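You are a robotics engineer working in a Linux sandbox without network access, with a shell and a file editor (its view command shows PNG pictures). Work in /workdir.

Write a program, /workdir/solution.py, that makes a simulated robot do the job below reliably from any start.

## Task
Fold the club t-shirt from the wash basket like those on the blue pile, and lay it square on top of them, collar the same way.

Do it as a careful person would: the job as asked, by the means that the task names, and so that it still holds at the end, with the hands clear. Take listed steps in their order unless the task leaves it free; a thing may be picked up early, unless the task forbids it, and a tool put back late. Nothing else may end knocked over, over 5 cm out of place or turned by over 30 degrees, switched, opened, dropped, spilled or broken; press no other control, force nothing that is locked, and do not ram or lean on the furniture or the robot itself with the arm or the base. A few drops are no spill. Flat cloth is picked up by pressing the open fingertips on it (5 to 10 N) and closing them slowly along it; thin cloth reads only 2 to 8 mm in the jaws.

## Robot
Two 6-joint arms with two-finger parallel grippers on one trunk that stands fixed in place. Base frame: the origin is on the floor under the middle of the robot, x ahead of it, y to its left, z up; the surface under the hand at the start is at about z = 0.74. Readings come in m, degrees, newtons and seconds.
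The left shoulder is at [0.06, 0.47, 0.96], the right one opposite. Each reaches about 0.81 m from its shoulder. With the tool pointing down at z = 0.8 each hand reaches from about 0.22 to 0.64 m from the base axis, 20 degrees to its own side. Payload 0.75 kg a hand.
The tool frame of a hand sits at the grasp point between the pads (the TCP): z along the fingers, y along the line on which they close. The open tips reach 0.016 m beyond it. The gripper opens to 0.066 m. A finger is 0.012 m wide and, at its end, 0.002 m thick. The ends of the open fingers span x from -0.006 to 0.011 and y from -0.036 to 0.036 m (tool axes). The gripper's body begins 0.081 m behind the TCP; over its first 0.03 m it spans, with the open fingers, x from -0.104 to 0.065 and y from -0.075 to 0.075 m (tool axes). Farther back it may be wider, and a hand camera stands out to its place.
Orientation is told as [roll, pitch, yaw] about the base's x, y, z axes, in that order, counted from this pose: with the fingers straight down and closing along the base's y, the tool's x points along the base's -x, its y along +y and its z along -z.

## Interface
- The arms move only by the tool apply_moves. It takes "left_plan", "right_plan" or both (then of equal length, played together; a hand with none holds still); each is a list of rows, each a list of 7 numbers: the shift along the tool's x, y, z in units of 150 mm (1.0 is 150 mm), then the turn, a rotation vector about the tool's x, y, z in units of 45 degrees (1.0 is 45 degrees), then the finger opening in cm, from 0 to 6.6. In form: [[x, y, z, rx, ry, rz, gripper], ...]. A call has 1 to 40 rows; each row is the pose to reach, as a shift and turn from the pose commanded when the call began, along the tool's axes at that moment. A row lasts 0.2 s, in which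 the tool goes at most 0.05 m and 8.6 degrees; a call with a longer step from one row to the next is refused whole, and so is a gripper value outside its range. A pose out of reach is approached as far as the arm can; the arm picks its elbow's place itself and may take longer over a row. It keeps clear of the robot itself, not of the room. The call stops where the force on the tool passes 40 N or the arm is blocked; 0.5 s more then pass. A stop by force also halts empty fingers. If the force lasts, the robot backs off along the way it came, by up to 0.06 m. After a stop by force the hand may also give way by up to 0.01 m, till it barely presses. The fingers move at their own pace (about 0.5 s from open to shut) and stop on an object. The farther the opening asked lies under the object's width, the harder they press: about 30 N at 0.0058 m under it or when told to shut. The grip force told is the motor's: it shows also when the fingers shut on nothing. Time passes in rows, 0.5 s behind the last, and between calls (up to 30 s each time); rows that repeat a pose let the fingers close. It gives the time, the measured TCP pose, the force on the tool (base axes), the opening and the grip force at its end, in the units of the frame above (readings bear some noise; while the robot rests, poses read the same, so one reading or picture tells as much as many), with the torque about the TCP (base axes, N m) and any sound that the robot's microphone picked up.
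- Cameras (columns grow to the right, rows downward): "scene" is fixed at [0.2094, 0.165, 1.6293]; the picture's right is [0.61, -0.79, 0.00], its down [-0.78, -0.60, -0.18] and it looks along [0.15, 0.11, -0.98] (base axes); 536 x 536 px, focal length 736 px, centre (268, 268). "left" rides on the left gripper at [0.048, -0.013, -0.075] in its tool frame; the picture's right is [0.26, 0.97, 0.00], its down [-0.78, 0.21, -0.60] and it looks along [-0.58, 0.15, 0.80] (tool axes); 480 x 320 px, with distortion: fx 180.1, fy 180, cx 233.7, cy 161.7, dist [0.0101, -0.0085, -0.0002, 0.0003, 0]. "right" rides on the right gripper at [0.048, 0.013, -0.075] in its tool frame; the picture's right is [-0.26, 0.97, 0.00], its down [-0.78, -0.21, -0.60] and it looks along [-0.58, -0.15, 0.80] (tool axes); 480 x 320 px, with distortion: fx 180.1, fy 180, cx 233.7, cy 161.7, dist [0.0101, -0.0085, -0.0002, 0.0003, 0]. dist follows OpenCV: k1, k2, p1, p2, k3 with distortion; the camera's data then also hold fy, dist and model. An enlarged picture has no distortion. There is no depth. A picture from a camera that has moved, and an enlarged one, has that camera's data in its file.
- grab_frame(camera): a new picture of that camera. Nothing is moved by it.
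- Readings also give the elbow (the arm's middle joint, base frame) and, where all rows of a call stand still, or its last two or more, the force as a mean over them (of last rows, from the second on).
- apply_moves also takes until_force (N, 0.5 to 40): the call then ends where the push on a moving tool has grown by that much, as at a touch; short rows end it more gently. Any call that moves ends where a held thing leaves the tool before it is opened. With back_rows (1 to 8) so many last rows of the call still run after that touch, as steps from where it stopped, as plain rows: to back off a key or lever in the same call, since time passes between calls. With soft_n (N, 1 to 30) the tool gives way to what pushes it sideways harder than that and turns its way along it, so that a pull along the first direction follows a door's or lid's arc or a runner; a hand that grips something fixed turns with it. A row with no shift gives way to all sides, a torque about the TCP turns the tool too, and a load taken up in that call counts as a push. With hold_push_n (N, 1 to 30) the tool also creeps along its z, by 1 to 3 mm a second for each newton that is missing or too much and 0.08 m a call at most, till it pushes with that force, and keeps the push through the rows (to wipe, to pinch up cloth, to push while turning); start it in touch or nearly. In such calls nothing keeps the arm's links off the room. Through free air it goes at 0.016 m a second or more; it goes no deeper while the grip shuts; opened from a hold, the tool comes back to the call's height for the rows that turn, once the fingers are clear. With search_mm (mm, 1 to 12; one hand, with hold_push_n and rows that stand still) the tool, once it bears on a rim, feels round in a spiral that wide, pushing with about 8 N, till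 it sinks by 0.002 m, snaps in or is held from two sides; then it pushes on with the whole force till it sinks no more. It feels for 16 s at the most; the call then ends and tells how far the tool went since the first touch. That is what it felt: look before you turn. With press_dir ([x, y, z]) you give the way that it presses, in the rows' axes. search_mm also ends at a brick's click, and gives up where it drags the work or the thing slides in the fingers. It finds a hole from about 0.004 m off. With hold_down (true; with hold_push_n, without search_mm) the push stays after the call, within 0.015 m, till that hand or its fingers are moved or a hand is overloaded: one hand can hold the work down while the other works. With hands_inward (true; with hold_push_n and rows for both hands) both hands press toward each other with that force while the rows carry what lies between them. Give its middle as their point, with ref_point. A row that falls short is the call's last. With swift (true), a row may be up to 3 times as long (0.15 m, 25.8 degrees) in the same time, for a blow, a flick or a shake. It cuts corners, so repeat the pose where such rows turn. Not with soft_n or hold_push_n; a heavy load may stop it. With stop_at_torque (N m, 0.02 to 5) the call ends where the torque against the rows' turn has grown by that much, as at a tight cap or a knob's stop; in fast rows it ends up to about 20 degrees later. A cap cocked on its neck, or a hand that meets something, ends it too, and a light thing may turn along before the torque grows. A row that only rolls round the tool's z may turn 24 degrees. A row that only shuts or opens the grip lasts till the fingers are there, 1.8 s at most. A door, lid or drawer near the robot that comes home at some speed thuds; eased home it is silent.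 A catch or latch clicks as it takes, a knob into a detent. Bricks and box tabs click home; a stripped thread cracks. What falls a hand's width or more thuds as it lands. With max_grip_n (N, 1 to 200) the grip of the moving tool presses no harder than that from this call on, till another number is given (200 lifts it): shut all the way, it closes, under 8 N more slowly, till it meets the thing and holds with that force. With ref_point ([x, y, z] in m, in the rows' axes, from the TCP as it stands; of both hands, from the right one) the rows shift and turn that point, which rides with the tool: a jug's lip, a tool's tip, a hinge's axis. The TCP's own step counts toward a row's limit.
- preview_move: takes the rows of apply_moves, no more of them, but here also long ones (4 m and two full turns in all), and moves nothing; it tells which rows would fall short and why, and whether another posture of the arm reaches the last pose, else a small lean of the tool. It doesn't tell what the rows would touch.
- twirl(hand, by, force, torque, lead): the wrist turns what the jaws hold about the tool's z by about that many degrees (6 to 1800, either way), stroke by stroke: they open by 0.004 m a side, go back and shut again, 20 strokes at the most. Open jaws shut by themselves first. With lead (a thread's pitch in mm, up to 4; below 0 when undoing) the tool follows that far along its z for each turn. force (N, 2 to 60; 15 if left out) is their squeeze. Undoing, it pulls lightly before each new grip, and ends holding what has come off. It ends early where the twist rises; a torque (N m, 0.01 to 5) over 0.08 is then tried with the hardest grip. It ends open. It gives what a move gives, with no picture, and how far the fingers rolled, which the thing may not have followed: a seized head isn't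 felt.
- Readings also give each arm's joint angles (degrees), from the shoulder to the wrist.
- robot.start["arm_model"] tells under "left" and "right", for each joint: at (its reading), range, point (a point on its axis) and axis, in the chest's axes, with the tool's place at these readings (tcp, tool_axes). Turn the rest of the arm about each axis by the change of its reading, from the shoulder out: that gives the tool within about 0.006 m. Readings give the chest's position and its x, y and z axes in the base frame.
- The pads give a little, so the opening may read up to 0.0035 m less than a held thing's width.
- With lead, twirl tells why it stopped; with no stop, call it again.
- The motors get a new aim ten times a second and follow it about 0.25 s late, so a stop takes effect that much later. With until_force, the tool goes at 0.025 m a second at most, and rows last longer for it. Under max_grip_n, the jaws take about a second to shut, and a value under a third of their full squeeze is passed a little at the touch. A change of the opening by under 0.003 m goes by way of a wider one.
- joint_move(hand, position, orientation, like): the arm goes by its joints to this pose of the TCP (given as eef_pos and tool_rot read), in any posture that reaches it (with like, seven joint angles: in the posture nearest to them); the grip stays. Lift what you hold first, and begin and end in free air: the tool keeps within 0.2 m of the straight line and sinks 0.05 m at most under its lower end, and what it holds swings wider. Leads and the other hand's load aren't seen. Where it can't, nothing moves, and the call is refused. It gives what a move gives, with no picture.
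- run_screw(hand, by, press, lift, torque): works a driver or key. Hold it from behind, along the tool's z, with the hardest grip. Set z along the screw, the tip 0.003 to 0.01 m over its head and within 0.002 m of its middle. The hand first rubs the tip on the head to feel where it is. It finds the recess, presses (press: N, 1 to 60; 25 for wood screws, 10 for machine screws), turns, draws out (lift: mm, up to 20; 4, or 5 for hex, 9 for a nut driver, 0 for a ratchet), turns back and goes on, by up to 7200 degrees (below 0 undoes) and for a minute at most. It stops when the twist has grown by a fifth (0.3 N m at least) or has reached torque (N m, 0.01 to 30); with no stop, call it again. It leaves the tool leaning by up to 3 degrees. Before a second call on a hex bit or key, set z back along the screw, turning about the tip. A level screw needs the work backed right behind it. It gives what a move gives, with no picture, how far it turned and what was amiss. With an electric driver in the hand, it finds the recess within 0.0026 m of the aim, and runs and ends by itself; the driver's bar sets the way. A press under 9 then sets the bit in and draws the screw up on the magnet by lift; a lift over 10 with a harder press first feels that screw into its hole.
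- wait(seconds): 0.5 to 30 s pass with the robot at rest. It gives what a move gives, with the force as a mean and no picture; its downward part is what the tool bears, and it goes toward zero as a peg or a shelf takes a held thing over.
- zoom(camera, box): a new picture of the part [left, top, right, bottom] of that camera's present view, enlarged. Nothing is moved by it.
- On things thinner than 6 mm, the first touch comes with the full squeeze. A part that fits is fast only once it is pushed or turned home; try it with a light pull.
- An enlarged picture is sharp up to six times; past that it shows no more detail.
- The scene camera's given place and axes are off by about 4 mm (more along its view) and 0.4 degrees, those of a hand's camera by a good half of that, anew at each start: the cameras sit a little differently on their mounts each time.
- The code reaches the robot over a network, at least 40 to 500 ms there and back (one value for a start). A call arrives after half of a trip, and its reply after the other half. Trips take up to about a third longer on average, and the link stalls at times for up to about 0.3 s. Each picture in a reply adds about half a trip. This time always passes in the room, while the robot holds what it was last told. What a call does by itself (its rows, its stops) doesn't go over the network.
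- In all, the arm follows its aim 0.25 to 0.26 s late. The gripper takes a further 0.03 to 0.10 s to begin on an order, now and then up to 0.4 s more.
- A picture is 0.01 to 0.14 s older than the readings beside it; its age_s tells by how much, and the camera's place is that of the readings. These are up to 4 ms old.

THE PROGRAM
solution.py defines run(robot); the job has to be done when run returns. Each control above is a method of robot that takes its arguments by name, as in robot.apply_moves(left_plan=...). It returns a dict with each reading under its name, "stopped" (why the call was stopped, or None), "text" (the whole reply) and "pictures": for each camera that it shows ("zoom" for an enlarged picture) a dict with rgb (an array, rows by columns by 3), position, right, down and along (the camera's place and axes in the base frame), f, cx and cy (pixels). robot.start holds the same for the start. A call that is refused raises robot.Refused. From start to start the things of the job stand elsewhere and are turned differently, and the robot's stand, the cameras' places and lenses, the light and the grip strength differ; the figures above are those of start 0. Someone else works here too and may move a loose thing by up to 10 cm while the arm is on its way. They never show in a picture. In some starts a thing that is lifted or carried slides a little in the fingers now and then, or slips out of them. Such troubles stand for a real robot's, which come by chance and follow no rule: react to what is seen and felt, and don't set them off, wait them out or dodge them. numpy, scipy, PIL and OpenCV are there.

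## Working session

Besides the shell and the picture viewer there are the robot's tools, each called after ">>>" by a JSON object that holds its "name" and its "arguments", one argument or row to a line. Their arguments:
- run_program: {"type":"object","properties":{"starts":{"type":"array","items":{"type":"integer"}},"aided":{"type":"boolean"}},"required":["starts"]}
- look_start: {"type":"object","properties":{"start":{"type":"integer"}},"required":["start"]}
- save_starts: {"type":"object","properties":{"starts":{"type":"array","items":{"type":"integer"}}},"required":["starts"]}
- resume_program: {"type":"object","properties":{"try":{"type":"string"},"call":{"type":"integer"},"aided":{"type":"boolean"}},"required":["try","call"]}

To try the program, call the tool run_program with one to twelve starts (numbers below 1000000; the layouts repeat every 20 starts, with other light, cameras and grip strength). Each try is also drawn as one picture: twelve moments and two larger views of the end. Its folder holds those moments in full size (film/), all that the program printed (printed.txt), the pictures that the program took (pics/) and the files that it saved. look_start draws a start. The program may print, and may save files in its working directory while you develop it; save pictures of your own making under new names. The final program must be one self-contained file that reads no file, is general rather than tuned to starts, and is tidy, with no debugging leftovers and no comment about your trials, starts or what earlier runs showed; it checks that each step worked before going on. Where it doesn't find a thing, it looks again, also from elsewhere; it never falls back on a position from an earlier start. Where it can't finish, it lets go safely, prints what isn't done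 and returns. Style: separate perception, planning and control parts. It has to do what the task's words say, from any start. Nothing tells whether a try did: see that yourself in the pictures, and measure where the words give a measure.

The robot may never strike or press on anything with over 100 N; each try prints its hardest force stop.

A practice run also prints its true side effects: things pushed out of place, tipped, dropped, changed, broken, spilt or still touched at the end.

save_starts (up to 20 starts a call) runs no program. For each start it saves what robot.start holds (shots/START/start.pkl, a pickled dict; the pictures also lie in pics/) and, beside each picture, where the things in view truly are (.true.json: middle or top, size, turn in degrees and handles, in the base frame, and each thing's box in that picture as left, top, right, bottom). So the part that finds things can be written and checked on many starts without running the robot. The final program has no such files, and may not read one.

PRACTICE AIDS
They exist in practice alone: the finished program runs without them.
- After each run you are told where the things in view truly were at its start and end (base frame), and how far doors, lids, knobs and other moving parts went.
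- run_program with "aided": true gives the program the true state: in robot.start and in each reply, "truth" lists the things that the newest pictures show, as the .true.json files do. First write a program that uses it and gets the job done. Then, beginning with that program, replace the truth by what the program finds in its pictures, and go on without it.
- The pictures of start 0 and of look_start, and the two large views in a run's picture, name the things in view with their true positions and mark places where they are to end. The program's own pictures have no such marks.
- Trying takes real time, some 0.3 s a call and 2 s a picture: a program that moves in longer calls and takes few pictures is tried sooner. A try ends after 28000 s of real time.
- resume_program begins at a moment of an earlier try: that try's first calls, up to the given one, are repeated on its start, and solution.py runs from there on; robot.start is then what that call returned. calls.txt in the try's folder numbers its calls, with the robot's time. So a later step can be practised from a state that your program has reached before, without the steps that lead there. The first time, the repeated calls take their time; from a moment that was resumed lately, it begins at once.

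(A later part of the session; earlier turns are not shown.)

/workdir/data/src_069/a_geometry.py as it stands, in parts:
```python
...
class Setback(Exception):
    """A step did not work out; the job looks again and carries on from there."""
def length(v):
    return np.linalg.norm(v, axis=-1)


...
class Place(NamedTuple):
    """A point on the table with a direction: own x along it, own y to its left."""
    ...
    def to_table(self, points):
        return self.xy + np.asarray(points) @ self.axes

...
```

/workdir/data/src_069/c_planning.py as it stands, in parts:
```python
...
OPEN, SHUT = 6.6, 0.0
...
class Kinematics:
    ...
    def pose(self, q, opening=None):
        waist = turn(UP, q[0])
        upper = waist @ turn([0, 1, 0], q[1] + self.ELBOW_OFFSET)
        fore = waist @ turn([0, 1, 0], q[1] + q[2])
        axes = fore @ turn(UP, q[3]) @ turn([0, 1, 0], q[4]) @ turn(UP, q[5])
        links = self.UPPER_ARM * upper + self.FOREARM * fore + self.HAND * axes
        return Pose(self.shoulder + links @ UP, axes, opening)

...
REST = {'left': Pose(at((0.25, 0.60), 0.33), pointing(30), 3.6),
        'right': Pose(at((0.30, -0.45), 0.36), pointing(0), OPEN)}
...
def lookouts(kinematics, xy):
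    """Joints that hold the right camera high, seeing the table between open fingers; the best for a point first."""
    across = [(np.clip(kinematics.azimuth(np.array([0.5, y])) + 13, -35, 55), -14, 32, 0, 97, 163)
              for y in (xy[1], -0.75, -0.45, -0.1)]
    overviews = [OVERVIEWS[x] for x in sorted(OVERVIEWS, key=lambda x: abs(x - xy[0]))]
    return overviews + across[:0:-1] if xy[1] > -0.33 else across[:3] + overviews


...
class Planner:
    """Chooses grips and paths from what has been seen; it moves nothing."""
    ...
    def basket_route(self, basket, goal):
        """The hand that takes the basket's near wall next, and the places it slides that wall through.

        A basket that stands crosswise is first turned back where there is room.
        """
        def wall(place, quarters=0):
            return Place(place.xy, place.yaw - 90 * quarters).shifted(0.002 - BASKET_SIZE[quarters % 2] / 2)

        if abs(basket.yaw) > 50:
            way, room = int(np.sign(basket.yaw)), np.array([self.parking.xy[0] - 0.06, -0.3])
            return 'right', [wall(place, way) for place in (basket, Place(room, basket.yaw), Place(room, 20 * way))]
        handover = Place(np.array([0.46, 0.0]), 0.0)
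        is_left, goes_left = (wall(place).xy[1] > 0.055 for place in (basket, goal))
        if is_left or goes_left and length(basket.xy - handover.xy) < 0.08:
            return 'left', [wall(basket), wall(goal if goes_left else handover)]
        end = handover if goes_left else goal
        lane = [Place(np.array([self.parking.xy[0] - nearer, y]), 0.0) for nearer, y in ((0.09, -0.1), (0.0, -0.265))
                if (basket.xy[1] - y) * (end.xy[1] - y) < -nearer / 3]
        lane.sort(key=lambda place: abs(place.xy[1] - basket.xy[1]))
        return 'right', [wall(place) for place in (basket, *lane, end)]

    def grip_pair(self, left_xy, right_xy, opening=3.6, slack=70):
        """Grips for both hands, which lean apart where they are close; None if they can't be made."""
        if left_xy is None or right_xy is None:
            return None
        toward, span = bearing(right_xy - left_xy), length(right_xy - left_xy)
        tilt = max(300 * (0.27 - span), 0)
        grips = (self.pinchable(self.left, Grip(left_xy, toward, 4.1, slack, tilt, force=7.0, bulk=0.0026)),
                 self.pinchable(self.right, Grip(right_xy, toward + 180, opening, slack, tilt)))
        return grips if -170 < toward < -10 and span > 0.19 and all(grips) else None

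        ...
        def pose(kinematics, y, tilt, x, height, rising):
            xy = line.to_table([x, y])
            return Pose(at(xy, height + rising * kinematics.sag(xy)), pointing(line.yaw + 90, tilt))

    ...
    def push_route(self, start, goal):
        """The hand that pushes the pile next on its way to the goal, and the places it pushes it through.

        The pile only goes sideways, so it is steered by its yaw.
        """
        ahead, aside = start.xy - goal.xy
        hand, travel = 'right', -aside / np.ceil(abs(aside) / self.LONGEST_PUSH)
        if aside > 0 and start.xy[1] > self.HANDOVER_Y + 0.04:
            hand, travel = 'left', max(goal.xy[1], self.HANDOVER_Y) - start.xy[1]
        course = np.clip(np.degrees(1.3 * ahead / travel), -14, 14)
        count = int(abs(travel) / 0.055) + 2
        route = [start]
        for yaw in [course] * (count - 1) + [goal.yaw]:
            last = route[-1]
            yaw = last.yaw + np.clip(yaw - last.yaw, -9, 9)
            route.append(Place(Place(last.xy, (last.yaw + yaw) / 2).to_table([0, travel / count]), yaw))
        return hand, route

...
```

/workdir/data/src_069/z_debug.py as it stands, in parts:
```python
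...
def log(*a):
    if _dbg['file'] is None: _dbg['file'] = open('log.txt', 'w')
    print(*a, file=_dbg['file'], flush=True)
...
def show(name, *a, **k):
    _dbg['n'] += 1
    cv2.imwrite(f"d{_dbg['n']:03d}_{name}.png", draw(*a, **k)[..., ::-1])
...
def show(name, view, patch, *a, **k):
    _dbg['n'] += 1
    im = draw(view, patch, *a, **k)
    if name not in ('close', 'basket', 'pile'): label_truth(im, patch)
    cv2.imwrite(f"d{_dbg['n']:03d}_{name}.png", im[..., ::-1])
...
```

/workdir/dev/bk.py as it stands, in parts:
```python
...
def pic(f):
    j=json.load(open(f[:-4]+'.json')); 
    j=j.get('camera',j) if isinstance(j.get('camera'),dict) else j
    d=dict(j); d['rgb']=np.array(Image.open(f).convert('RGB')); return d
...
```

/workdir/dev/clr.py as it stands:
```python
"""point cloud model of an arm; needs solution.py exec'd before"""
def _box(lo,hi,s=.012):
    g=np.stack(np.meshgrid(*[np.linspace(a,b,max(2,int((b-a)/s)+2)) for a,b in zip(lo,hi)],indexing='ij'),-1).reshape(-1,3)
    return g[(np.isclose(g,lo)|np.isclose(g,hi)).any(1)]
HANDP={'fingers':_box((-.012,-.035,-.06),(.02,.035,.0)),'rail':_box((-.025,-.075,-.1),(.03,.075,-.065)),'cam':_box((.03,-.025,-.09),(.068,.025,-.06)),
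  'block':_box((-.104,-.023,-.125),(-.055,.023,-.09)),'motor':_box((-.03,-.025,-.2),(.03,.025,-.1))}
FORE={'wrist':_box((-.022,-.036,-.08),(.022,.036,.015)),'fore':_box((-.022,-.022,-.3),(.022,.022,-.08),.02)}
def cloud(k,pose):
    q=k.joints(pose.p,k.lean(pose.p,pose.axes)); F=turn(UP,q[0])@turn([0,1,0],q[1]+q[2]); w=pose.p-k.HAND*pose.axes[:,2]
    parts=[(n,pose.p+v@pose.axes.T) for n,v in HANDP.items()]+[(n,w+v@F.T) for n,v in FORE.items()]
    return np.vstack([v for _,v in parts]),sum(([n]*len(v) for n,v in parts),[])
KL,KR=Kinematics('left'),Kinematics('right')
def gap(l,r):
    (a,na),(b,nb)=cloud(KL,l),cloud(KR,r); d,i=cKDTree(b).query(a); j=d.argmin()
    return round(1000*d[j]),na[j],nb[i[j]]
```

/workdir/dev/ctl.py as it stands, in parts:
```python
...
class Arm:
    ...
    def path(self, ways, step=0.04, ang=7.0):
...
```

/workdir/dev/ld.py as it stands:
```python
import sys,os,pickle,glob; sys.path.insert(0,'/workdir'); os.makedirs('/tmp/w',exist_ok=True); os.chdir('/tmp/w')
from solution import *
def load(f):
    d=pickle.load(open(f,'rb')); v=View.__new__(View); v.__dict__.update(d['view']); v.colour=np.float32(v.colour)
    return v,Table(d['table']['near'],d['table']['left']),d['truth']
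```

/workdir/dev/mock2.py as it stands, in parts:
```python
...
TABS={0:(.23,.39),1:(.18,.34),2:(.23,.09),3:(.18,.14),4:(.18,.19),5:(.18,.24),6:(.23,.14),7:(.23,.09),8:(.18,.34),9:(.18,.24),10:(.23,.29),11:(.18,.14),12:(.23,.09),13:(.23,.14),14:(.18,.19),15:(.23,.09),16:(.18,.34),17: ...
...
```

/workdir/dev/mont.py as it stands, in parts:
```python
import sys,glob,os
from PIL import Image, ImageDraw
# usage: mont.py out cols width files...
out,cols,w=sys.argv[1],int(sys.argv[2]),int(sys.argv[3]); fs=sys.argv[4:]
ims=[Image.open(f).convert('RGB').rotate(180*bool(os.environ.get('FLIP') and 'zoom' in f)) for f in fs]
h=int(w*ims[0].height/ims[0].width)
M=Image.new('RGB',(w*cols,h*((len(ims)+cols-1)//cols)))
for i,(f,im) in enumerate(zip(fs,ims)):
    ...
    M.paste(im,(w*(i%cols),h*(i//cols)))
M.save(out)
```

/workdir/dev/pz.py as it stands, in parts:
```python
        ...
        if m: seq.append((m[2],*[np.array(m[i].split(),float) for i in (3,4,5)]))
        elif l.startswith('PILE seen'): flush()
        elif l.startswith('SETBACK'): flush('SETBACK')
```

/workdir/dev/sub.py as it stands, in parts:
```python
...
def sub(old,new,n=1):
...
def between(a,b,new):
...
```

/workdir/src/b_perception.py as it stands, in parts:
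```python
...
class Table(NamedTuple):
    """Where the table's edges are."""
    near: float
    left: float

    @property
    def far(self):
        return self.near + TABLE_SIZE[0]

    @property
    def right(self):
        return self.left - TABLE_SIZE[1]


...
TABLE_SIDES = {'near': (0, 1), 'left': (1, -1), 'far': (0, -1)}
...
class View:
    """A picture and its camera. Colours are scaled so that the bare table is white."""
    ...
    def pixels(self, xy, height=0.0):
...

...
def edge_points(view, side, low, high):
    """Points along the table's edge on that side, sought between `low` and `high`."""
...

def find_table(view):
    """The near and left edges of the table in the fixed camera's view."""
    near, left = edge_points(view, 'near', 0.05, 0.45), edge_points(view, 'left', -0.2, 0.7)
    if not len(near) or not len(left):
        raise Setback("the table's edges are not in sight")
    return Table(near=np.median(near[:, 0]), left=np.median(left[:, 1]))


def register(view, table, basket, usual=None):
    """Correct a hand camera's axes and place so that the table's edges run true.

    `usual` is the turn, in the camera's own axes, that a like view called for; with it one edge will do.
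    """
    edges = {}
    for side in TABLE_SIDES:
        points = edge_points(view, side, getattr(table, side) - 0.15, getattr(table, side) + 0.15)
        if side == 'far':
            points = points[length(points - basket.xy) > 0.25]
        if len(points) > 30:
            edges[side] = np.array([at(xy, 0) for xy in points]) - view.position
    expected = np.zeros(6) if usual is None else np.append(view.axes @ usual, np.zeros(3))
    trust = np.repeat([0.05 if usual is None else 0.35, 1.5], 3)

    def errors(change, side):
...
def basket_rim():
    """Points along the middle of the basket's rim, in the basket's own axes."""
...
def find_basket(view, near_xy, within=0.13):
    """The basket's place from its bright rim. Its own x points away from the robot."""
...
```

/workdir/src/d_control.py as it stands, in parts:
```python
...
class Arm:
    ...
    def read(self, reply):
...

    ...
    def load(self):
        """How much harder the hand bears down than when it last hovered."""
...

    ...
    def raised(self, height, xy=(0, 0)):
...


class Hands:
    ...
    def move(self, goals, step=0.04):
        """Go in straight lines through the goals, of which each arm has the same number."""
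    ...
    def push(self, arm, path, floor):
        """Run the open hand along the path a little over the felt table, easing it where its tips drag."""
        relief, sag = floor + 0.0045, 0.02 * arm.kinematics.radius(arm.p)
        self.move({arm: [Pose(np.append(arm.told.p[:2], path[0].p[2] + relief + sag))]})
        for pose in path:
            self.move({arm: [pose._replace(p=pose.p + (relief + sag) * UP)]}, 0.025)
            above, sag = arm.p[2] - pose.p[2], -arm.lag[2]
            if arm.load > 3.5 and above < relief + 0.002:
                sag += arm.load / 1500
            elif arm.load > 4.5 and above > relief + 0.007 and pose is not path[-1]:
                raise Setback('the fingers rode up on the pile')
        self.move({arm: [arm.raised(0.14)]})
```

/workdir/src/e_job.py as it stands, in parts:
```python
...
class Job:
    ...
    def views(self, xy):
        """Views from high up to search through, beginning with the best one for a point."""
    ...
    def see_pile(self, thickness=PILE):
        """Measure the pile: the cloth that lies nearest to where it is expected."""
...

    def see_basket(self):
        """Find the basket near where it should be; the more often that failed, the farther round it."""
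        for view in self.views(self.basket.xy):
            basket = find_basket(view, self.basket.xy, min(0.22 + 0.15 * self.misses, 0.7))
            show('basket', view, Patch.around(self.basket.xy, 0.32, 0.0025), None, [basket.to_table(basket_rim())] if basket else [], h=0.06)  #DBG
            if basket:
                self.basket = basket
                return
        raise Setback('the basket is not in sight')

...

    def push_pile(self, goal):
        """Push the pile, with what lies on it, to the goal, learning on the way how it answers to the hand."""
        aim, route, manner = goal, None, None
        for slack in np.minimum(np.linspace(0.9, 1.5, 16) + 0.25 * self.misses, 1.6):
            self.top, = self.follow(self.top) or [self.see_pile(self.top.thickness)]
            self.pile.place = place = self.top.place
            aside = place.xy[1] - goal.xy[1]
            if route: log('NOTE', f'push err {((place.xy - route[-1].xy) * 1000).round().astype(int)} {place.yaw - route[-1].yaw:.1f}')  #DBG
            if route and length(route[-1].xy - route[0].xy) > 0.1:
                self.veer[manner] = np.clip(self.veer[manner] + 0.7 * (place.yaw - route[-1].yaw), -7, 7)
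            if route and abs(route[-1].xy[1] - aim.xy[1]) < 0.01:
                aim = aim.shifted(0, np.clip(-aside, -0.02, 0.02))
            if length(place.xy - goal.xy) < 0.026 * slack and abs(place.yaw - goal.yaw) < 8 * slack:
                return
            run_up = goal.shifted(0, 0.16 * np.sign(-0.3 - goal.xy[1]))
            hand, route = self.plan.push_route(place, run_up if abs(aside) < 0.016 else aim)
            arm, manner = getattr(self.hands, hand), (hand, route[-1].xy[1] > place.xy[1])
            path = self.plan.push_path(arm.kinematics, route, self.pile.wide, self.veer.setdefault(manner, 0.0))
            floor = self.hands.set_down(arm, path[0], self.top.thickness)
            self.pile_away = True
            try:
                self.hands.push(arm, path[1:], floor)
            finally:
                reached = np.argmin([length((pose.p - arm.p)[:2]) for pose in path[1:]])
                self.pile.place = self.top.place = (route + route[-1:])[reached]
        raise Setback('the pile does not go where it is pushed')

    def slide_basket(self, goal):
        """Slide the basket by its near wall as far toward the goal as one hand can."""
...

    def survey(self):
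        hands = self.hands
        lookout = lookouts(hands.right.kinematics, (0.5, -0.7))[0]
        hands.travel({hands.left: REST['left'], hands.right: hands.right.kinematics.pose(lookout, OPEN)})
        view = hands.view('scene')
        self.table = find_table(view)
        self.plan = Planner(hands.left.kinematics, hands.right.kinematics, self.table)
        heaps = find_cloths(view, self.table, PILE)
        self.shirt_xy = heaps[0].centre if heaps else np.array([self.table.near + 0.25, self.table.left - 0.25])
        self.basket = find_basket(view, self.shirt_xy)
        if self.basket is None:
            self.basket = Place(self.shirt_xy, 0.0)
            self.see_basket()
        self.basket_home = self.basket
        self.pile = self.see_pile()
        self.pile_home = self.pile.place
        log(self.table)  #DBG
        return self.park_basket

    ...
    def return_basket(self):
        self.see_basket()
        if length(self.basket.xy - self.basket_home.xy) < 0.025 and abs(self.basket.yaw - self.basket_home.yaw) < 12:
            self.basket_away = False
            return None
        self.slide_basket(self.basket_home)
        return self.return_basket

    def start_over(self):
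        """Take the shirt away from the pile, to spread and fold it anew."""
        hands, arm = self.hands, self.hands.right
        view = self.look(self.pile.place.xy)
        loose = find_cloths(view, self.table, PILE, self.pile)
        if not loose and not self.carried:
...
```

```bash
cd /workdir; python3 dev/pz.py return_pile 067 | grep "^305\|^309"| cut -c1-330; echo; python3 dev/pz.py return_pile 069 | cut -c1-330; for n in 400 401 402 403 404 405 407 409 410 411; do echo -n "$n: "; sed -n '/STEP fetch_pile/,$p' runs/069_start$n/log.txt | grep "^PILE seen\|^basket\|STEP return_pile" | sed 's/PILE seen//; s/Place(xy=array//; s/STEP return_pile.*/ >>/' | tr -s ' ' | tr '\n' ' '; echo; done
```

```text
305 l y0.08 floor 0.760 F5 | +0(-17) +8(-9) +7(-8) +5(-10) +5(-12) +1(-18) 
305 r y-0.03 floor 0.763 F1 | +0(-18) -2(-20) +12(-15) +14(-8)*4 SETBACK
305 r y-0.13 floor 0.756 F7 | +1(-16) +1(-16) +12(-12) +13(-7) +13(-2)*7 +14(-1)*9 +14(-1)*8 +13(-1)*6 +11(-2) 
305 r y-0.36 floor 0.756 F6 | +4(-11) +5(-10) +11(-7) +12(-3)*5 +12(-3)*8 +13(-4)*6 +10(-6) +6(-8) 
309 l y0.10 floor 0.758 F10 | +0(-16) +8(-8) +5(-9) +4(-11) +6(-11) +6(-12) -1(-19) 
309 r y-0.04 floor 0.759 F5 | +1(-17) +1(-17) +9(-15) +12(-10) +13(-5) +13(1)*7 +13(3)*4 +12(8)*8 +11(7)*14 +8(-1) 
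309 r y-0.30 floor 0.758 F12 | +5(-9) +7(-7) +12(-2) +12(3)*8 +12(3)*10 +3(-7) +4(-10) 
309 r y-0.44 floor 0.758 F10 | +6(-8) +7(-7) +12(-1) +9(2)*7 +9(0)*5 +4(-6) +7(-6) 

400 l y0.11 floor 0.758 F10 | +3(-11) +8(-6) +3(-8) +4(-8) +5(-8) +3(-10) +0(-14) 
400 r y-0.02 floor 0.760 F6 | +4(-12) +9(-7) +7(-6) +8(-4) +5(-5) +5(-5) +5(-5) +12(2) 
400 r y-0.22 floor 0.762 F4 | +0(-12) +1(-11) +6(-8) +3(-9) +5(-7) +3(-8) +2(-10) +4(-10) +7(-7) 
401 l y0.09 floor 0.759 F6 | +0(-14) +6(-8) +4(-9) +3(-10) +3(-11) +4(-11) +0(-15) 
401 r y-0.01 floor 0.758 F6 | +0(-16) +1(-15) +3(-16) +5(-15) +7(-13) +6(-12) +6(-10) +5(-10) +9(-5) 
401 r y-0.26 floor 0.759 F8 | +2(-11) +3(-10) +5(-9) +6(-8) +4(-8) +5(-8) +5(-7) +5(-7) +4(-8) 
402 l y0.08 floor 0.757 F11 | +0(-14) +7(-7) +2(-9) +3(-9) +3(-10) -1(-15) 
402 r y-0.04 floor 0.756 F5 | -1(-15) +0(-14) +3(-15) +4(-15) +5(-14) +4(-13) +5(-11) +6(-9) +8(-5) 
402 r y-0.28 floor 0.757 F6 | +1(-12) +2(-11) +9(-6) +5(-6) +2(-9) +2(-11) +5(-10) +4(-11) +5(-10) 
402 r y-0.53 floor 0.758 F8 | +2(-10) +2(-10) +4(-10) +9(-5) +4(-5) +3(-6) +4(-7) +5(-7) +1(-11) 
403 l y0.11 floor 0.758 F7 | -1(-14) +4(-9) +4(-9) +3(-10) +4(-10) +2(-12) +0(-16) 
403 r y-0.02 floor 0.760 F4 | +1(-15) +0(-16) +2(-18) +6(-16) +7(-14) +7(-12) +5(-12) +6(-10) +11(-4) 
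403 r y-0.23 floor 0.760 F7 | +0(-13) +2(-11) +5(-11) +7(-9) +5(-9) +5(-9) +5(-8) +7(-6) +6(-5) 
403 r y-0.44 floor 0.760 F12 | +2(-9) +5(-6) +5(-5) +6(-4) +5(-4) +5(-4) +5(-3) +3(-4) +0(-8) 
404 l y0.10 floor 0.762 F5 | +0(-14) +5(-9) +4(-9) +4(-9) +4(-10) +5(-10) +1(-13) 
404 r y-0.01 floor 0.758 F8 | +1(-14) +1(-14) +3(-16) +7(-14) +6(-12) +5(-11) +7(-8) +9(-4) 
404 r y-0.22 floor 0.758 F5 | +1(-12) +5(-8) +7(-6) +6(-5) +4(-6) +5(-6) +5(-6) +5(-6) 
404 r y-0.42 floor 0.758 F13 | +3(-8) +4(-7) +5(-6) +5(-6) +7(-3) +6(-2) +5(-2)*6 +4(-7) 
405 l y0.09 floor 0.760 F8 | -1(-15) +4(-10) +4(-10) +6(-9) +4(-10) +4(-10) +1(-14) 
405 r y-0.03 floor 0.756 F4 | +1(-15) +0(-16) +4(-17) +7(-15) +8(-13) +7(-11) +7(-10) +5(-10) +6(-10) +10(-5) 
405 r y-0.31 floor 0.755 F5 | +1(-11) +1(-11) +5(-11) +5(-11) +5(-11) +6(-10) +6(-9) +6(-8) +3(-10) +6(-9) 
406 l y0.12 floor 0.760 F7 | +0(-15) +5(-10) +0(-15) +1(-18) +12(-11) +5(-11) +0(-15) 
406 r y-0.02 floor 0.758 F6 | +0(-15) +0(-15) +2(-17) +7(-14) +6(-12) +5(-11) +6(-10) +4(-10) +9(-5) 
406 r y-0.25 floor 0.757 F5 | +1(-11) +3(-9) +7(-7) +6(-6) +6(-5) +5(-5) +6(-3) +5(-2) 
406 r y-0.46 floor 0.757 F10 | +3(-8) +5(-6) +5(-6) +7(-3) +5(-2) +5(-2)*5 +5(-5) +5(-5) +1(-8) 
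406 l y0.10 floor 0.760 F8 | +0(-14) +6(-8) +5(-8) +5(-8)*4 +5(-10) +3(-12) +1(-15) 
406 r y-0.03 floor 0.758 F7 | +1(-14) +1(-14) +4(-14) +8(-10) +3(-11) +6(-9) +6(-7) +9(-2) +6(-1) 
406 r y-0.25 floor 0.757 F7 | +4(-9) +6(-7) +12(0) +6(1) +5(2) +2(-1)*4 +3(-5) +5(-4) +6(-2) 
406 r y-0.47 floor 0.757 F11 | +7(-5) +8(-4) +4(-5) +4(-5) +10(0) +5(0) +5(0) +5(1) +2(-2) 
406 r y-0.97 floor 0.759 F5 | -1(-16) +0(-15) +7(-12) +7(-8) +6(-5) +6(-2)*4 +5(-1) 
406 r y-0.53 floor 0.757 F11 | +7(-5) +8(-4) +5(-4) +8(0) +5(1) +5(1) +5(1) +2(-2) 
407 l y0.10 floor 0.756 F8 | +1(-14) +7(-8) +5(-8) +5(-8) +4(-9)*4 +5(-12) +1(-16) 
407 r y-0.03 floor 0.760 F6 | +2(-14) +1(-15) +6(-14) +10(-9) +5(-9) +3(-10) +7(-8) +8(-5) +5(-4) 
407 r y-0.27 floor 0.760 F11 | +0(-12) +4(-8) +7(-6) +5(-5) +5(-5) +4(-6) +4(-6) +8(-2) +5(-1) 
407 r y-0.51 floor 0.761 F10 | +2(-10) +3(-9) +4(-9) +11(-2) +5(-2) +3(-4) +3(-5) +5(-4) +0(-9) 
409 l y0.13 floor 0.758 F9 | +0(-14) +7(-7) +4(-8) +3(-9) +3(-11) +4(-12) +0(-17) 
409 r y-0.04 floor 0.760 F6 | +0(-14) -1(-15) +2(-17) +7(-14) +5(-13) +6(-11) +6(-9) +5(-8) +8(-4) 
409 r y-0.31 floor 0.757 F6 | +2(-11) +2(-11) +5(-11) +10(-6) +3(-8) +4(-10) +5(-10) +6(-9) +5(-9) +5(-9) 
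409 r y-0.85 floor 0.755 F7 | +0(-13) +0(-13) +6(-11) +8(-7) +8(-3)*7 +8(1)*8 +0(-3)*7 
409 r y-0.42 floor 0.757 F6 | +2(-9) +3(-8) +5(-8) +5(-8) +5(-8) +6(-7) +7(-5) +5(-5) 
410 l y0.11 floor 0.757 F7 | +0(-14) +5(-9) +4(-9) +2(-11) +4(-11) +2(-13) +0(-17) 
410 r y-0.01 floor 0.759 F6 | +1(-15) +2(-14) +2(-17) +9(-13) +6(-12) +6(-11) +4(-11) +5(-10) +10(-5) 
410 r y-0.28 floor 0.760 F7 | +0(-12) +3(-9) +5(-8) +4(-8) +6(-6) +5(-4) +4(-4) +4(-4)*4 +3(-5) 
411 l y0.08 floor 0.757 F11 | +0(-14) +6(-8) +3(-9) +3(-11) +3(-13) +0(-18) 
411 r y-0.02 floor 0.759 F7 | +1(-14) +1(-14) +5(-14) +5(-13) +5(-12) +7(-9) +4(-9) +6(-8) +9(-3) 
411 r y-0.24 floor 0.758 F4 | +1(-12) +3(-10) +5(-9) +6(-8) +5(-7) +4(-7) +5(-6) +6(-5) +6(-4) 
411 r y-0.45 floor 0.758 F10 | +4(-7) +4(-7) +5(-6) +4(-6) +9(-1) +3(-2) +4(-2) +5(-2) +1(-6) 
400:  [ 0.436 -0.584] 0.8   [ 0.384 -0.312] 5.3   [ 0.356 -0.038] -1.1   [ 0.359 -0.037] -1.0   >>  [ 0.359 -0.035] -2.1   [ 0.374 -0.163] 3.0   [ 0.418 -0.369] 4.2   [ 0.439 -0.585] 1.1  basket 0.32 ([ 0.696, -0.653]), yaw=-2) basket 0.22 ([ 0.468, -0.001]), yaw=0) basket 0.35 ([0.436, 0.216]), yaw=-8) 
401:  [ 0.385 -0.639] 1.0   [ 0.358 -0.443] 3.3   [ 0.349 -0.247] -0.1   [ 0.362 -0.054] -2.3   [ 0.363 -0.055] -2.2   >>  [ 0.362 -0.054] -1.1   [ 0.375 -0.159] 1.2   [ 0.395 -0.405] 0.4   [ 0.385 -0.634] -1.5  basket 0.41 ([ 0.648, -0.637]), yaw=0) basket 0.25 ([ 0.465, -0.014]), yaw=-2) basket 0.27 ([0.429, 0.14 ]), yaw=-28) 
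402:  [ 0.424 -0.894] 1.0   [ 0.348 -0.61 ] 17.3   [ 0.346 -0.33 ] 0.3   [ 0.346 -0.241] 3.6   [ 0.369 -0.05 ] -0.3   [ 0.368 -0.051] 0.0   >>  [ 0.367 -0.062] -1.9   [ 0.375 -0.181] 4.6   [ 0.448 -0.427] 11.9   [ 0.414 -0.669] -4.6   [ 0.404 -0.891] -0.1  basket 0.37 ([ 0.694, -0.826]), yaw=74) basket 0.64 ([ 0.657, -0.294]), yaw=36) basket 0.59 ([ 0.445, -0.106]), yaw=20) 
403:  [ 0.389 -0.831] 1.2   [ 0.36 -0.557] 4.0   [ 0.354 -0.287] -1.7   [ 0.373 -0.023] -2.3   [ 0.381 -0.024] -3.1   >>  [ 0.365 -0.03 ] -4.3   [ 0.39 -0.163] 7.6   [ 0.415 -0.369] 4.9   [ 0.386 -0.585] -1.6   [ 0.387 -0.822] -1.9  basket 0.77 ([ 0.658, -0.645]), yaw=0) basket 0.63 ([ 0.429, -0.104]), yaw=-26) 
404:  [ 0.384 -0.783] 1.2   [ 0.376 -0.519] -6.5   [ 0.361 -0.277] -4.9   [ 0.366 -0.044] -4.0   [ 0.371 -0.046] -3.7   >>  [ 0.362 -0.043] -4.0   [ 0.383 -0.158] 4.1   [ 0.385 -0.367] -5.4   [ 0.38 -0.564] -2.3   [ 0.392 -0.769] -0.1  basket 0.47 ([ 0.646, -0.633]), yaw=-6) basket 0.32 ([ 0.397, -0.052]), yaw=-28) basket 0.35 ([ 0.411, -0.028]), yaw=-30) 
405:  [ 0.39 -0.726] 0.9   [ 0.35 -0.496] 8.0   [ 0.354 -0.274] -2.1   [ 0.37 -0.05] -3.3   [ 0.369 -0.05 ] -3.4   >>  [ 0.368 -0.053] -2.7   [ 0.383 -0.172] 7.5   [ 0.416 -0.456] 3.9   [ 0.388 -0.715] -0.3  basket 0.71 ([ 0.666, -0.638]), yaw=0) basket 0.5 ([0.414, 0.006]), yaw=-12) 
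407:  [ 0.429 -0.902] 1.0   [ 0.378 -0.621] 1.2   [ 0.368 -0.425] -3.2   [ 0.365 -0.229] -5.0   [ 0.362 -0.037] -3.9   [ 0.364 -0.036] -3.6   >>  [ 0.362 -0.043] -5.9   [ 0.373 -0.174] 0.8   [ 0.401 -0.412] -3.1   [ 0.434 -0.653] -1.4   [ 0.447 -0.913] 1.0  basket 0.53 ([ 0.679, -0.658]), yaw=-6) basket 0.6 ([ 0.425, -0.097]), yaw=-22) 
409:  [ 0.38 -0.726] 1.1   [ 0.349 -0.483] 8.5   [ 0.343 -0.241] -0.1   [ 0.359 -0.137] -2.8   [ 0.379 -0.004] -4.0   [ 0.378 -0.004] -4.1   >>  [ 0.376 -0.014] -5.3   [ 0.379 -0.179] 1.3   [ 0.421 -0.449] 6.8   [ 0.353 -0.718] -3.1   [ 0.384 -0.567] -1.0   [ 0.374 -0.731] 1.3  basket 0.49 ([ 0.635, -0.788]), yaw=60) basket 0.58 ([ 0.594, -0.299]), yaw=24) basket 0.3 ([0.444, 0.044]), yaw=20) 
410:  [ 0.425 -0.677] 1.2   [ 0.412 -0.461] -0.8   [ 0.378 -0.245] 3.6   [ 0.369 -0.029] -4.4   [ 0.37 -0.03] -4.0   >>  [ 0.373 -0.031] -5.8   [ 0.393 -0.159] 5.4   [ 0.399 -0.418] -8.6   [ 0.414 -0.666] -1.7  basket 0.41 ([ 0.677, -0.643]), yaw=-6) basket 0.36 ([ 0.459, -0.03 ]), yaw=-6) basket 0.51 ([0.45 , 0.113]), yaw=-8) 
411:  [ 0.387 -0.837] 1.3   [ 0.357 -0.559] 0.9   [ 0.353 -0.312] -1.8   [ 0.365 -0.067] -2.6   [ 0.37 -0.069] -1.8   >>  [ 0.358 -0.065] -1.7   [ 0.373 -0.166] 7.4   [ 0.411 -0.381] 2.1   [ 0.388 -0.589] -2.1   [ 0.387 -0.83 ] 0.5  basket 0.7 ([ 0.649, -0.622]), yaw=0) basket 0.5 ([ 0.404, -0.109]), yaw=-2) basket 0.45 ([ 0.408, -0.086]), yaw=-2) 
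```

```bash
cd /workdir; cat > dev/vis.py <<'EOF'
import sys; sys.argv=['x','none']
exec(open('/workdir/dev/bk.py').read())
exec([l for l in open('/workdir/dev/mock2.py') if l.startswith('TABS')][0])
seen={}
for f in glob.glob('/workdir/runs/*/pics/000_scene.png')+glob.glob('/workdir/shots/*/pics/000_scene.png'):
    m=re.search(r'(?:_start|shots/)(\d+)/',f)
    if m: seen[int(m[1])]=f
rows=[]
for n,f in sorted(seen.items()):
    near,end=TABS[n%20]; v=View(pic(f))
    b=[t for t in json.load(open(f'/workdir/shots/{n%20}/pics/000_scene.true.json'))['things'] if 'wash' in t['name']][0]
    vis=lambda P,h=0:((v.pixels(P,h)>12)&(v.pixels(P,h)<524)).all(-1)
    t=np.arange(0,1.2,.01)
    rows.append((n,vis(np.c_[near+0*t,end-t]).sum(),vis(np.c_[near+t[:60],end+0*t[:60]]).sum(),vis(np.c_[near+.6+0*t,end-t]).sum(),int(100*vis(Place(np.array(b['centre'][:2]),b['yaw']+90).to_table(basket_rim()),.06).mean())))
rows=np.array(rows); print(len(rows))
for k,name in ((1,'near'),(2,'left'),(4,'rim')): print(name,[tuple(r) for r in rows[np.argsort(rows[:,k])[:10]].tolist()])
EOF
python3 -W ignore dev/vis.py
```

```text
121
near [(132, 29, 60, 23, 100), (403, 29, 60, 27, 100), (13, 32, 60, 31, 100), (2, 32, 60, 40, 100), (405, 35, 60, 36, 100), (123, 35, 60, 3, 92), (168, 36, 40, 0, 65), (223, 36, 60, 26, 100), (244, 36, 60, 12, 100), (308, 36, 60, 35, 100)]
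left [(408, 91, 5, 30, 95), (19, 84, 13, 0, 73), (220, 69, 20, 0, 72), (106, 59, 23, 0, 100), (119, 66, 23, 0, 71), (229, 68, 24, 0, 65), (222, 65, 25, 0, 74), (163, 65, 26, 0, 88), (102, 60, 27, 0, 68), (125, 59, 28, 0, 100)]
rim [(409, 51, 34, 0, 63), (3, 51, 32, 0, 64), (168, 36, 40, 0, 65), (164, 44, 37, 0, 65), (229, 68, 24, 0, 65), (315, 50, 33, 0, 65), (109, 46, 39, 0, 66), (102, 60, 27, 0, 68), (262, 56, 30, 0, 68), (119, 66, 23, 0, 71)]
```

```bash
cd /workdir/dev; cat > /tmp/p.py <<'EOF'
exec(open('sub.py').read())
between('def find_table(view):', 'def register(', '''def find_edge(view, side, about, within):
    """Where the table's edge on that side runs; None if it does not show."""
    points = edge_points(view, side, about - within, about + within)
    return np.median(points[:, TABLE_SIDES[side][0]]) if len(points) else None


''')
sub('''    """Where the table's edges are."""
    near: float
    left: float
''','''    """Where the table's edges are, as far as they are known."""
    near: float
    left: float = None
''')
sub("""    for side in TABLE_SIDES:
        points = edge_points(""","""    for side in (side for side in TABLE_SIDES if getattr(table, side) is not None):
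        points = edge_points(""")
between('    def survey(self):', '        self.basket_home = self.basket\n        self.pile = self.see_pile()', '''    def survey(self):
        """Find the table, the basket and the pile."""
        hands = self.hands
        lookout = lookouts(hands.right.kinematics, (0.5, -0.7))[0]
        hands.travel({hands.left: REST['left'], hands.right: hands.right.kinematics.pose(lookout, OPEN)})
        fixed = hands.view('scene')
        self.table = Table(find_edge(fixed, 'near', 0.25, 0.2))
        if self.table.near is None:
            raise Setback('the table is not in sight')
        ahead = Place(np.array([self.table.near + 0.25, 0.0]), 0.0)
        self.basket = find_basket(fixed, ahead.xy, 0.4) or ahead
        if self.basket is ahead:
            self.see_basket()
        self.table = Table(self.table.near, self.see_left_edge(fixed))
        self.plan = Planner(hands.left.kinematics, hands.right.kinematics, self.table)
''')
sub('''    def see_basket(self):
''','''    def see_left_edge(self, fixed):
        """Find the table's left edge beyond the basket. The fixed view has it more exactly, if it shows it."""
        for view in self.views(self.basket.xy):
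            basket = find_basket(view, self.basket.xy, 0.05) or self.basket
            left = find_edge(view, 'left', basket.xy[1] + 0.35, 0.25)
            if left is not None:
                left += self.basket.xy[1] - basket.xy[1]
                log('left edge', left, find_edge(fixed, 'left', left, 0.06))  #DBG
                return find_edge(fixed, 'left', left, 0.06) or left
        raise Setback("the table's left edge is not in sight")

    def see_basket(self):
''')
# pushing: always ease off what the tips bear on
between('''            if arm.load > 3.5 and above < relief + 0.002:''', '''        self.move({arm: [arm.raised(0.14)]})''', '''            if arm.load > 4.5 and above > floor + 0.012 and pose is not path[-1]:
                raise Setback('the fingers rode up on the pile')
            if arm.load > 3.5:
                sag += (arm.load - 2) / 1800
                relief = np.clip(above, relief, floor + 0.008)
''')
# the pile keeps to a lane along the near edge while it passes the basket's corner
between('''        The pile only goes sideways, so it is steered by its yaw.''', '''        count = int(abs(travel) / 0.055) + 2''', '''        The pile only goes sideways, so it is steered by its yaw. It keeps well off the parked basket's corner.
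        """
        aside = start.xy[1] - goal.xy[1]
        hand, travel = 'right', -aside / np.ceil(abs(aside) / self.LONGEST_PUSH)
        if aside > 0 and start.xy[1] > self.HANDOVER_Y + 0.04:
            hand, travel = 'left', max(goal.xy[1], self.HANDOVER_Y) - start.xy[1]
        lane = min(goal.xy[0], self.table.near + 0.16)
        target = np.interp(aside + travel, (0.0, 0.25), (goal.xy[0], lane))
        course = np.clip(np.degrees(1.3 * (start.xy[0] - target) / travel), -14, 14)
''')
between('''        if abs(basket.yaw) > 50:
            way, room''', '''    def grip_pair(''', '''        quarters = int(np.sign(basket.yaw)) if abs(basket.yaw) > 50 else 0
        start = [basket]
        if basket.xy[1] < self.parking.xy[1] + 0.15:
            start.append(Place(np.array([max(basket.xy[0], self.parking.xy[0]), basket.xy[1]]), 90 * quarters))
        if quarters:
            room = np.array([self.parking.xy[0] - 0.06, -0.3])
            places = *start, Place(room + [0.05, -0.04], start[-1].yaw), Place(room, 20 * quarters)
            return 'right', [wall(place, quarters) for place in places]
        handover = Place(np.array([0.46, 0.0]), 0.0)
        is_left, goes_left = (wall(place).xy[1] > 0.055 for place in (basket, goal))
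        if is_left or goes_left and length(basket.xy - handover.xy) < 0.08:
            return 'left', [wall(basket), wall(goal if goes_left else handover)]
        end = handover if goes_left else goal
        lane = [Place(np.array([self.parking.xy[0] - nearer, y]), 0.0) for nearer, y in ((0.09, -0.1), (0.0, -0.265))
                if (basket.xy[1] - y) * (end.xy[1] - y) < -nearer / 3]
        lane.sort(key=lambda place: abs(place.xy[1] - basket.xy[1]))
        return 'right', [wall(place) for place in (*start, *lane, end)]

''')
sub("""        A basket that stands crosswise is first turned back where there is room.
""","""        Beside the pile it is first set square; if it stands crosswise, it is turned back where there is room.
""")
sub('''    def push_pile(self, goal):
        """Push the pile, with what lies on it, to the goal, learning on the way how it answers to the hand."""
        aim, route, manner = goal, None, None
        for slack in np.minimum(np.linspace(0.9, 1.5, 16) + 0.25 * self.misses, 1.6):
''','''    def push_pile(self, goal, first_slack=0.9):
        """Push the pile, with what lies on it, to the goal, learning on the way how it answers to the hand."""
        aim, route, manner = goal, None, None
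        for slack in np.minimum(np.linspace(first_slack, 1.5, 16) + 0.25 * self.misses, 1.6):
''')
sub('''            self.basket_away = False
            return None
        self.slide_basket(self.basket_home)
        return self.return_basket
''','''            self.basket_away = False
            return self.check_pile
        self.slide_basket(self.basket_home)
        return self.return_basket

    def check_pile(self):
        """See that the basket has not moved the pile in passing."""
        self.push_pile(self.pile_home, 1.35)
        self.pile_away = False
''')
EOF
python3 -c "exec(open('/tmp/p.py').read())"; cd ..; python3 dev/build.py clock=1300; sed -n '/def survey/,/def take_out/p' src/e_job.py
cat > dev/le.py <<'EOF'
pat=__import__('sys').argv[1]
import sys; sys.argv=['x','none']
exec(open('/workdir/dev/bk.py').read())
exec([l for l in open('/workdir/dev/mock2.py') if l.startswith('TABS')][0])
for r in sorted(glob.glob('/workdir/runs/'+pat)):
    n=int(r.split('start')[-1].split('_')[0]); near,end=TABS[n%20]
    key=lambda f:int(os.path.basename(f).split('_')[0])
    sc=sorted(glob.glob(r+'/pics/*_scene.png'),key=key)
    if len(sc)<2 or 'resumed' in open(r+'/log.txt').read(): continue
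    b=[t for t in json.load(open(f'/workdir/shots/{n%20}/pics/000_scene.true.json'))['things'] if 'wash' in t['name']][0]
    fx=View(pic(sc[1])); T=Table(find_edge(fx,'near',.25,.2)); B=find_basket(fx,np.array([T.near+.25,0]),.4)
    out=f"{n} near {1000*(T.near-near):.0f} basket {((B.xy-b['centre'][:2])*1000).round()} {B.yaw-b['yaw']-90:.0f} |"
    rs=[f for f in sorted(glob.glob(r+'/pics/*_right.png'),key=key) if pic(f)['position'][2]>1.4 and pic(f)['position'][0]<.2]
    for f in rs[:2]+rs[-2:]:
        v=View(pic(f),'right',6.6)
        try: register(v,T,B)
        except Setback: out+=' noreg'; continue
        l=find_edge(v,'left',B.xy[1]+.35,.25); l2=l and find_edge(fx,'left',l,.06)
        out+=f" {l and round(1000*(l-end))}/{l2 and round(1000*(l2-end))}"
    print(out,flush=True)
EOF
(timeout 560 python3 -W ignore dev/le.py '06[456]_*' > /tmp/b1.txt 2>&1 &); timeout 560 python3 -W ignore dev/le.py '06[79]_*'; cat /tmp/b1.txt
```

```text
2104 lines
    def survey(self):
        """Find the table, the basket and the pile."""
        hands = self.hands
        lookout = lookouts(hands.right.kinematics, (0.5, -0.7))[0]
        hands.travel({hands.left: REST['left'], hands.right: hands.right.kinematics.pose(lookout, OPEN)})
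        fixed = hands.view('scene')
        self.table = Table(find_edge(fixed, 'near', 0.25, 0.2))
        if self.table.near is None:
            raise Setback('the table is not in sight')
        ahead = Place(np.array([self.table.near + 0.25, 0.0]), 0.0)
        self.basket = find_basket(fixed, ahead.xy, 0.4) or ahead
        if self.basket is ahead:
            self.see_basket()
        self.table = Table(self.table.near, self.see_left_edge(fixed))
        self.plan = Planner(hands.left.kinematics, hands.right.kinematics, self.table)
        self.basket_home = self.basket
        self.pile = self.see_pile()
        self.pile_home = self.pile.place
        log(self.table)  #DBG
        return self.park_basket

    def park_basket(self):
        if self.basket_away or self.misses:
            self.see_basket()
        if not self.basket_away:
            self.basket_home = self.basket
        if length(self.basket.xy - self.plan.parking.xy) < 0.05:
            self.shirt_xy = self.basket.xy
            return self.spread
        self.slide_basket(self.plan.parking)
        return self.park_basket

    def take_out(self, cloth):
300 near 2 basket [2. 5.] -1 | 3/9 4/9 0/9 3/9
302 near 2 basket [ 1. -2.] 1 | 22/0 26/0 21/2 31/1
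304 near 7 basket [1. 8.] 0 | -2/12 7/12 3/11 -8/11
305 near 11 basket [-4.  5.] 1 | -43/None -45/None -44/None 8/10
308 near 12 basket [ 3. -2.] 1 | 9/-1 9/-1 9/-1 8/0
309 near -1 basket [-5. -6.] -1 | noreg noreg noreg 19/-5
311 near 1 basket [-1.  6.] 0 | 5/11 7/10 6/10 2/10
314 near 5 basket [-1.  1.] 0 | -41/-47 -42/-47 -43/-46 -43/-46
315 near 2 basket [-1.  0.] 0 | 14/0 8/1 7/1 10/0
316 near 14 basket [10. -2.] 1 | 15/1 15/1 13/2 13/2
317 near 24 basket [7. 2.] 0 | 14/5 12/6 13/6 14/5
319 near 2 basket [3. 4.] 0 | 5/7 0/7 1/7 3/5
400 near 6 basket [3. 8.] 1 | 1/11 2/9 2/10 -1/9
401 near 6 basket [4. 0.] 1 | 20/5 23/5 23/5 23/5
402 near -6 basket [-4. -8.] -1 | 31/-3 21/-5 noreg 29/-5
403 near 11 basket [ 2. -1.] -1 | -4/2 -6/3 -1/2 6/3
404 near 4 basket [-2. -1.] 0 | 12/1 9/-1 9/-1 10/0
405 near 12 basket [0. 2.] 1 | -31/None -27/3 -34/None 12/6
406 near -10 basket [-9. -7.] -1 | 2/-4 6/-4 5/-5 8/-5
407 near -2 basket [-1. -2.] 0 | 3/1 -4/2 -25/1 0/2
408 near 0 basket [-3. -5.] 1 | 13/None 14/None 23/None -1/None
409 near 1 basket [-6.  6.] -1 | 11/10 11/9 noreg noreg
410 near -3 basket [-4.  5.] 0 | 2/9 2/8 8/10 5/11
411 near 6 basket [ 1. -6.] 0 | 7/-4 6/-4 8/-4 8/-5
240 near 2 basket [ 2. -1.] 1 | 0/3 5/3 3/4 4/3
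242 near 2 basket [ 1. 13.] 1 | 19/17 14/16 None/None noreg
244 near 7 basket [4. 5.] 0 | -15/7 -16/6 -25/5 -26/None
249 near 2 basket [-5.  0.] -1 | 10/0 11/1 13/1 15/1
250 near 6 basket [ 5. -4.] 0 | 1/-1 1/0 6/-1 -20/2
255 near 3 basket [6. 3.] 0 | 12/9 12/9 11/9 13/9
260 near 6 basket [ 3. -1.] 1 | 0/0 1/0 1/0 -4/0
262 near 9 basket [ 5. -2.] -1 | 4/2 27/1 -7/3 19/1
264 near 0 basket [-6. -4.] 0 | 9/-5 10/-4 8/-4 10/-5
269 near 20 basket [1. 3.] -1 | 3/5 1/7 -5/5 4/7
270 near -2 basket [-3. -4.] 0 | -3/-1 9/-1 9/-1 1/-1
273 near -2 basket [-1.  2.] 0 | 66/56 66/57 64/55 62/57
281 near 4 basket [-1.  6.] 1 | 17/11 20/10 13/11 7/9
283 near 8 basket [ 2. -1.] -1 | -1/2 6/3 6/2 noreg
286 near -1 basket [0. 8.] -1 | -94/-95 -94/-95 -94/-95 -94/-95
287 near -2 basket [-4. -5.] 0 | -55/None -10/-4 noreg 5/-4
292 near -2 basket [-4.  9.] -1 | 13/12 11/13 noreg 15/13
298 near 10 basket [11.  2.] 1 | 9/7 -8/6 -4/7 6/8
```

```bash
cd /workdir; grep -h "^Table" runs/066_start286/log.txt runs/067_start314/log.txt runs/065_start273/log.txt runs/067_start317/log.txt runs/065_start269/log.txt runs/067_start305/log.txt; python3 dev/mont.py /tmp/a.png 3 400 runs/066_start286/pics/004_scene.png runs/067_start314/pics/004_scene.png runs/065_start273/pics/004_scene.png runs/067_start317/pics/004_scene.png runs/065_start269/pics/004_scene.png runs/067_start305/pics/004_scene.png
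```

```text
Table(near=0.22941935695316962, left=0.1536188957346976)
Table(near=0.1845384861270162, left=0.14293305661576117)
Table(near=0.22785948921007274, left=0.19445050018270016)
Table(near=0.204022329951282, left=0.34580183428842987)
Table(near=0.2002527541227851, left=0.24606639245411432)
Table(near=0.1908180142172806, left=0.24991554876204855)Traceback (most recent call last):
  File "/workdir/dev/mont.py", line 5, in <module>
    ims=[Image.open(f).convert('RGB').rotate(180*bool(os.environ.get('FLIP') and 'zoom' in f)) for f in fs]
         ~~~~~~~~~~^^^
    fp = builtins.open(filename, "rb")
FileNotFoundError: [Errno 2] No such file or directory: 'runs/066_start286/pics/004_scene.png'
```

View /tmp/a.png

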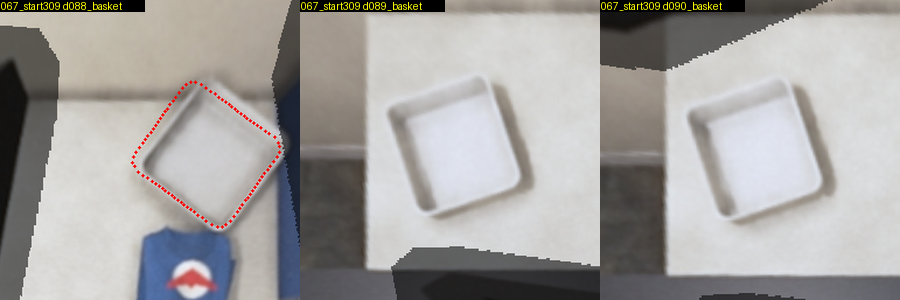

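```bash
cd /workdir; F=""; for r in 066_start286 067_start314 065_start273 067_start317 065_start269 067_start305; do F="$F $(ls runs/$r/pics/00[1-9]_scene.png | head -1)"; grep -H "^Table" runs/$r/log.txt; done; python3 dev/mont.py /tmp/a.png 3 400 $F
```

```text
runs/066_start286/log.txt:Table(near=0.22941935695316962, left=0.1536188957346976)
runs/067_start314/log.txt:Table(near=0.1845384861270162, left=0.14293305661576117)
runs/065_start273/log.txt:Table(near=0.22785948921007274, left=0.19445050018270016)
runs/067_start317/log.txt:Table(near=0.204022329951282, left=0.34580183428842987)
runs/065_start269/log.txt:Table(near=0.2002527541227851, left=0.24606639245411432)
runs/067_start305/log.txt:Table(near=0.1908180142172806, left=0.24991554876204855)
```

View /tmp/a.png

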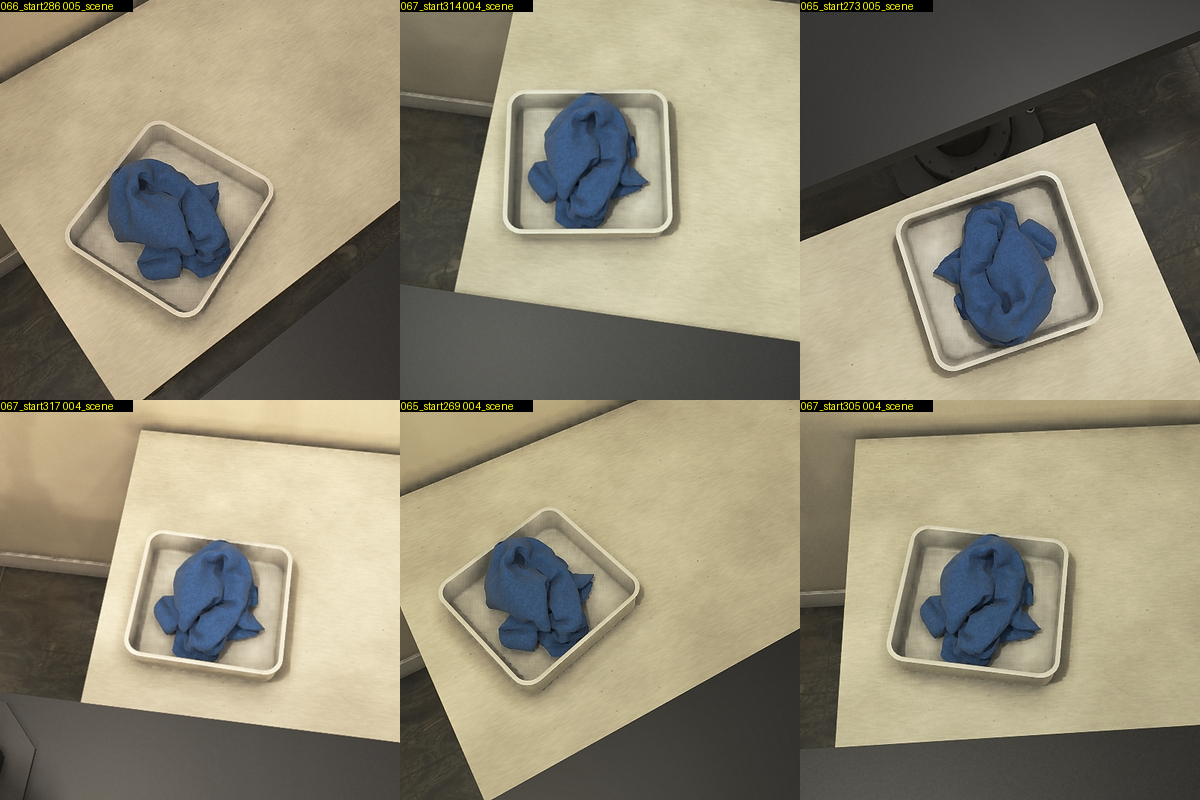

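```bash
cd /workdir; grep "^28" /tmp/b1.txt; python3 -W ignore dev/le.py '066_start28[36]'; grep -h "^TABS" dev/mock2.py
```

```text
281 near 4 basket [-1.  6.] 1 | 17/11 20/10 13/11 7/9
283 near 8 basket [ 2. -1.] -1 | -1/2 6/3 6/2 noreg
286 near -1 basket [0. 8.] -1 | -94/-95 -94/-95 -94/-95 -94/-95
287 near -2 basket [-4. -5.] 0 | -55/None -10/-4 noreg 5/-4
283 near 8 basket [ 2. -1.] -1 | -1/2 6/3 6/2 noreg
286 near -1 basket [0. 8.] -1 | -94/-95 -94/-95 -94/-95 -94/-95
TABS={0:(.23,.39),1:(.18,.34),2:(.23,.09),3:(.18,.14),4:(.18,.19),5:(.18,.24),6:(.23,.14),7:(.23,.09),8:(.18,.34),9:(.18,.24),10:(.23,.29),11:(.18,.14),12:(.23,.09),13:(.23,.14),14:(.18,.19),15:(.23,.09),16:(.18,.34),17:(.18,.34),18:(.23,.09),19:(.23,.29)}
```

```bash
cd /workdir; cat > /tmp/t.py <<'EOF'
import sys; sys.argv=['x','none']
exec(open('/workdir/dev/bk.py').read())
fx=View(pic('/workdir/runs/066_start286/pics/005_scene.png'))
for a,w in ((.25,.45),(.14,.06),(.045,.06)): print(a,w,find_edge(fx,'left',a,w), len(edge_points(fx,'left',a-w,a+w)))
print(sorted(glob.glob('/workdir/runs/066_start286/pics/*_scene.png')))
EOF
python3 -W ignore /tmp/t.py; grep -n "register" runs/066_start286/log.txt | head -5; ls -d runs/066*
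```

```text
0.25 0.45 0.1536188957346976 70
0.14 0.06 0.1536188957346974 70
0.045 0.06 0.04436483346068194 48
['/workdir/runs/066_start286/pics/000_scene.png', '/workdir/runs/066_start286/pics/005_scene.png', '/workdir/runs/066_start286/pics/013_scene.png']
8:register [ 3.5 -0.5 -1.3] own [-0.9 -2.5  2.7] {'near': (165, 0.0, 0.001), 'far': (124, -0.0, 0.001)} [-0.001  0.     0.001]
21:register [ 3.9  0.5 -1.3] own [-1.  -2.8  2.8] {'near': (160, -0.0, 0.0), 'far': (44, -0.001, 0.004)} [ 0.001 -0.    -0.002]
25:register [ 3.9  0.5 -1.3] own [-1.1 -2.8  2.8] {'near': (160, 0.0, 0.0), 'far': (41, 0.0, 0.004)} [ 0.001  0.    -0.002]
35:register [ 0.   2.9 -1.2] own [-0.5 -2.2  2.1] {'near': (188, 0.0, 0.001), 'left': (106, 0.0, 0.001), 'far': (44, 0.0, 0.001)} [0.002 0.001 0.   ]
50:register [ 0.1  2.8 -1.2] own [-0.4 -2.2  2.1] {'near': (190, 0.0, 0.001), 'left': (108, 0.0, 0.001), 'far': (50, 0.0, 0.001)} [ 0.001  0.    -0.   ]
runs/066_start281
runs/066_start283
runs/066_start286
runs/066_start287
runs/066_start292
runs/066_start298
```

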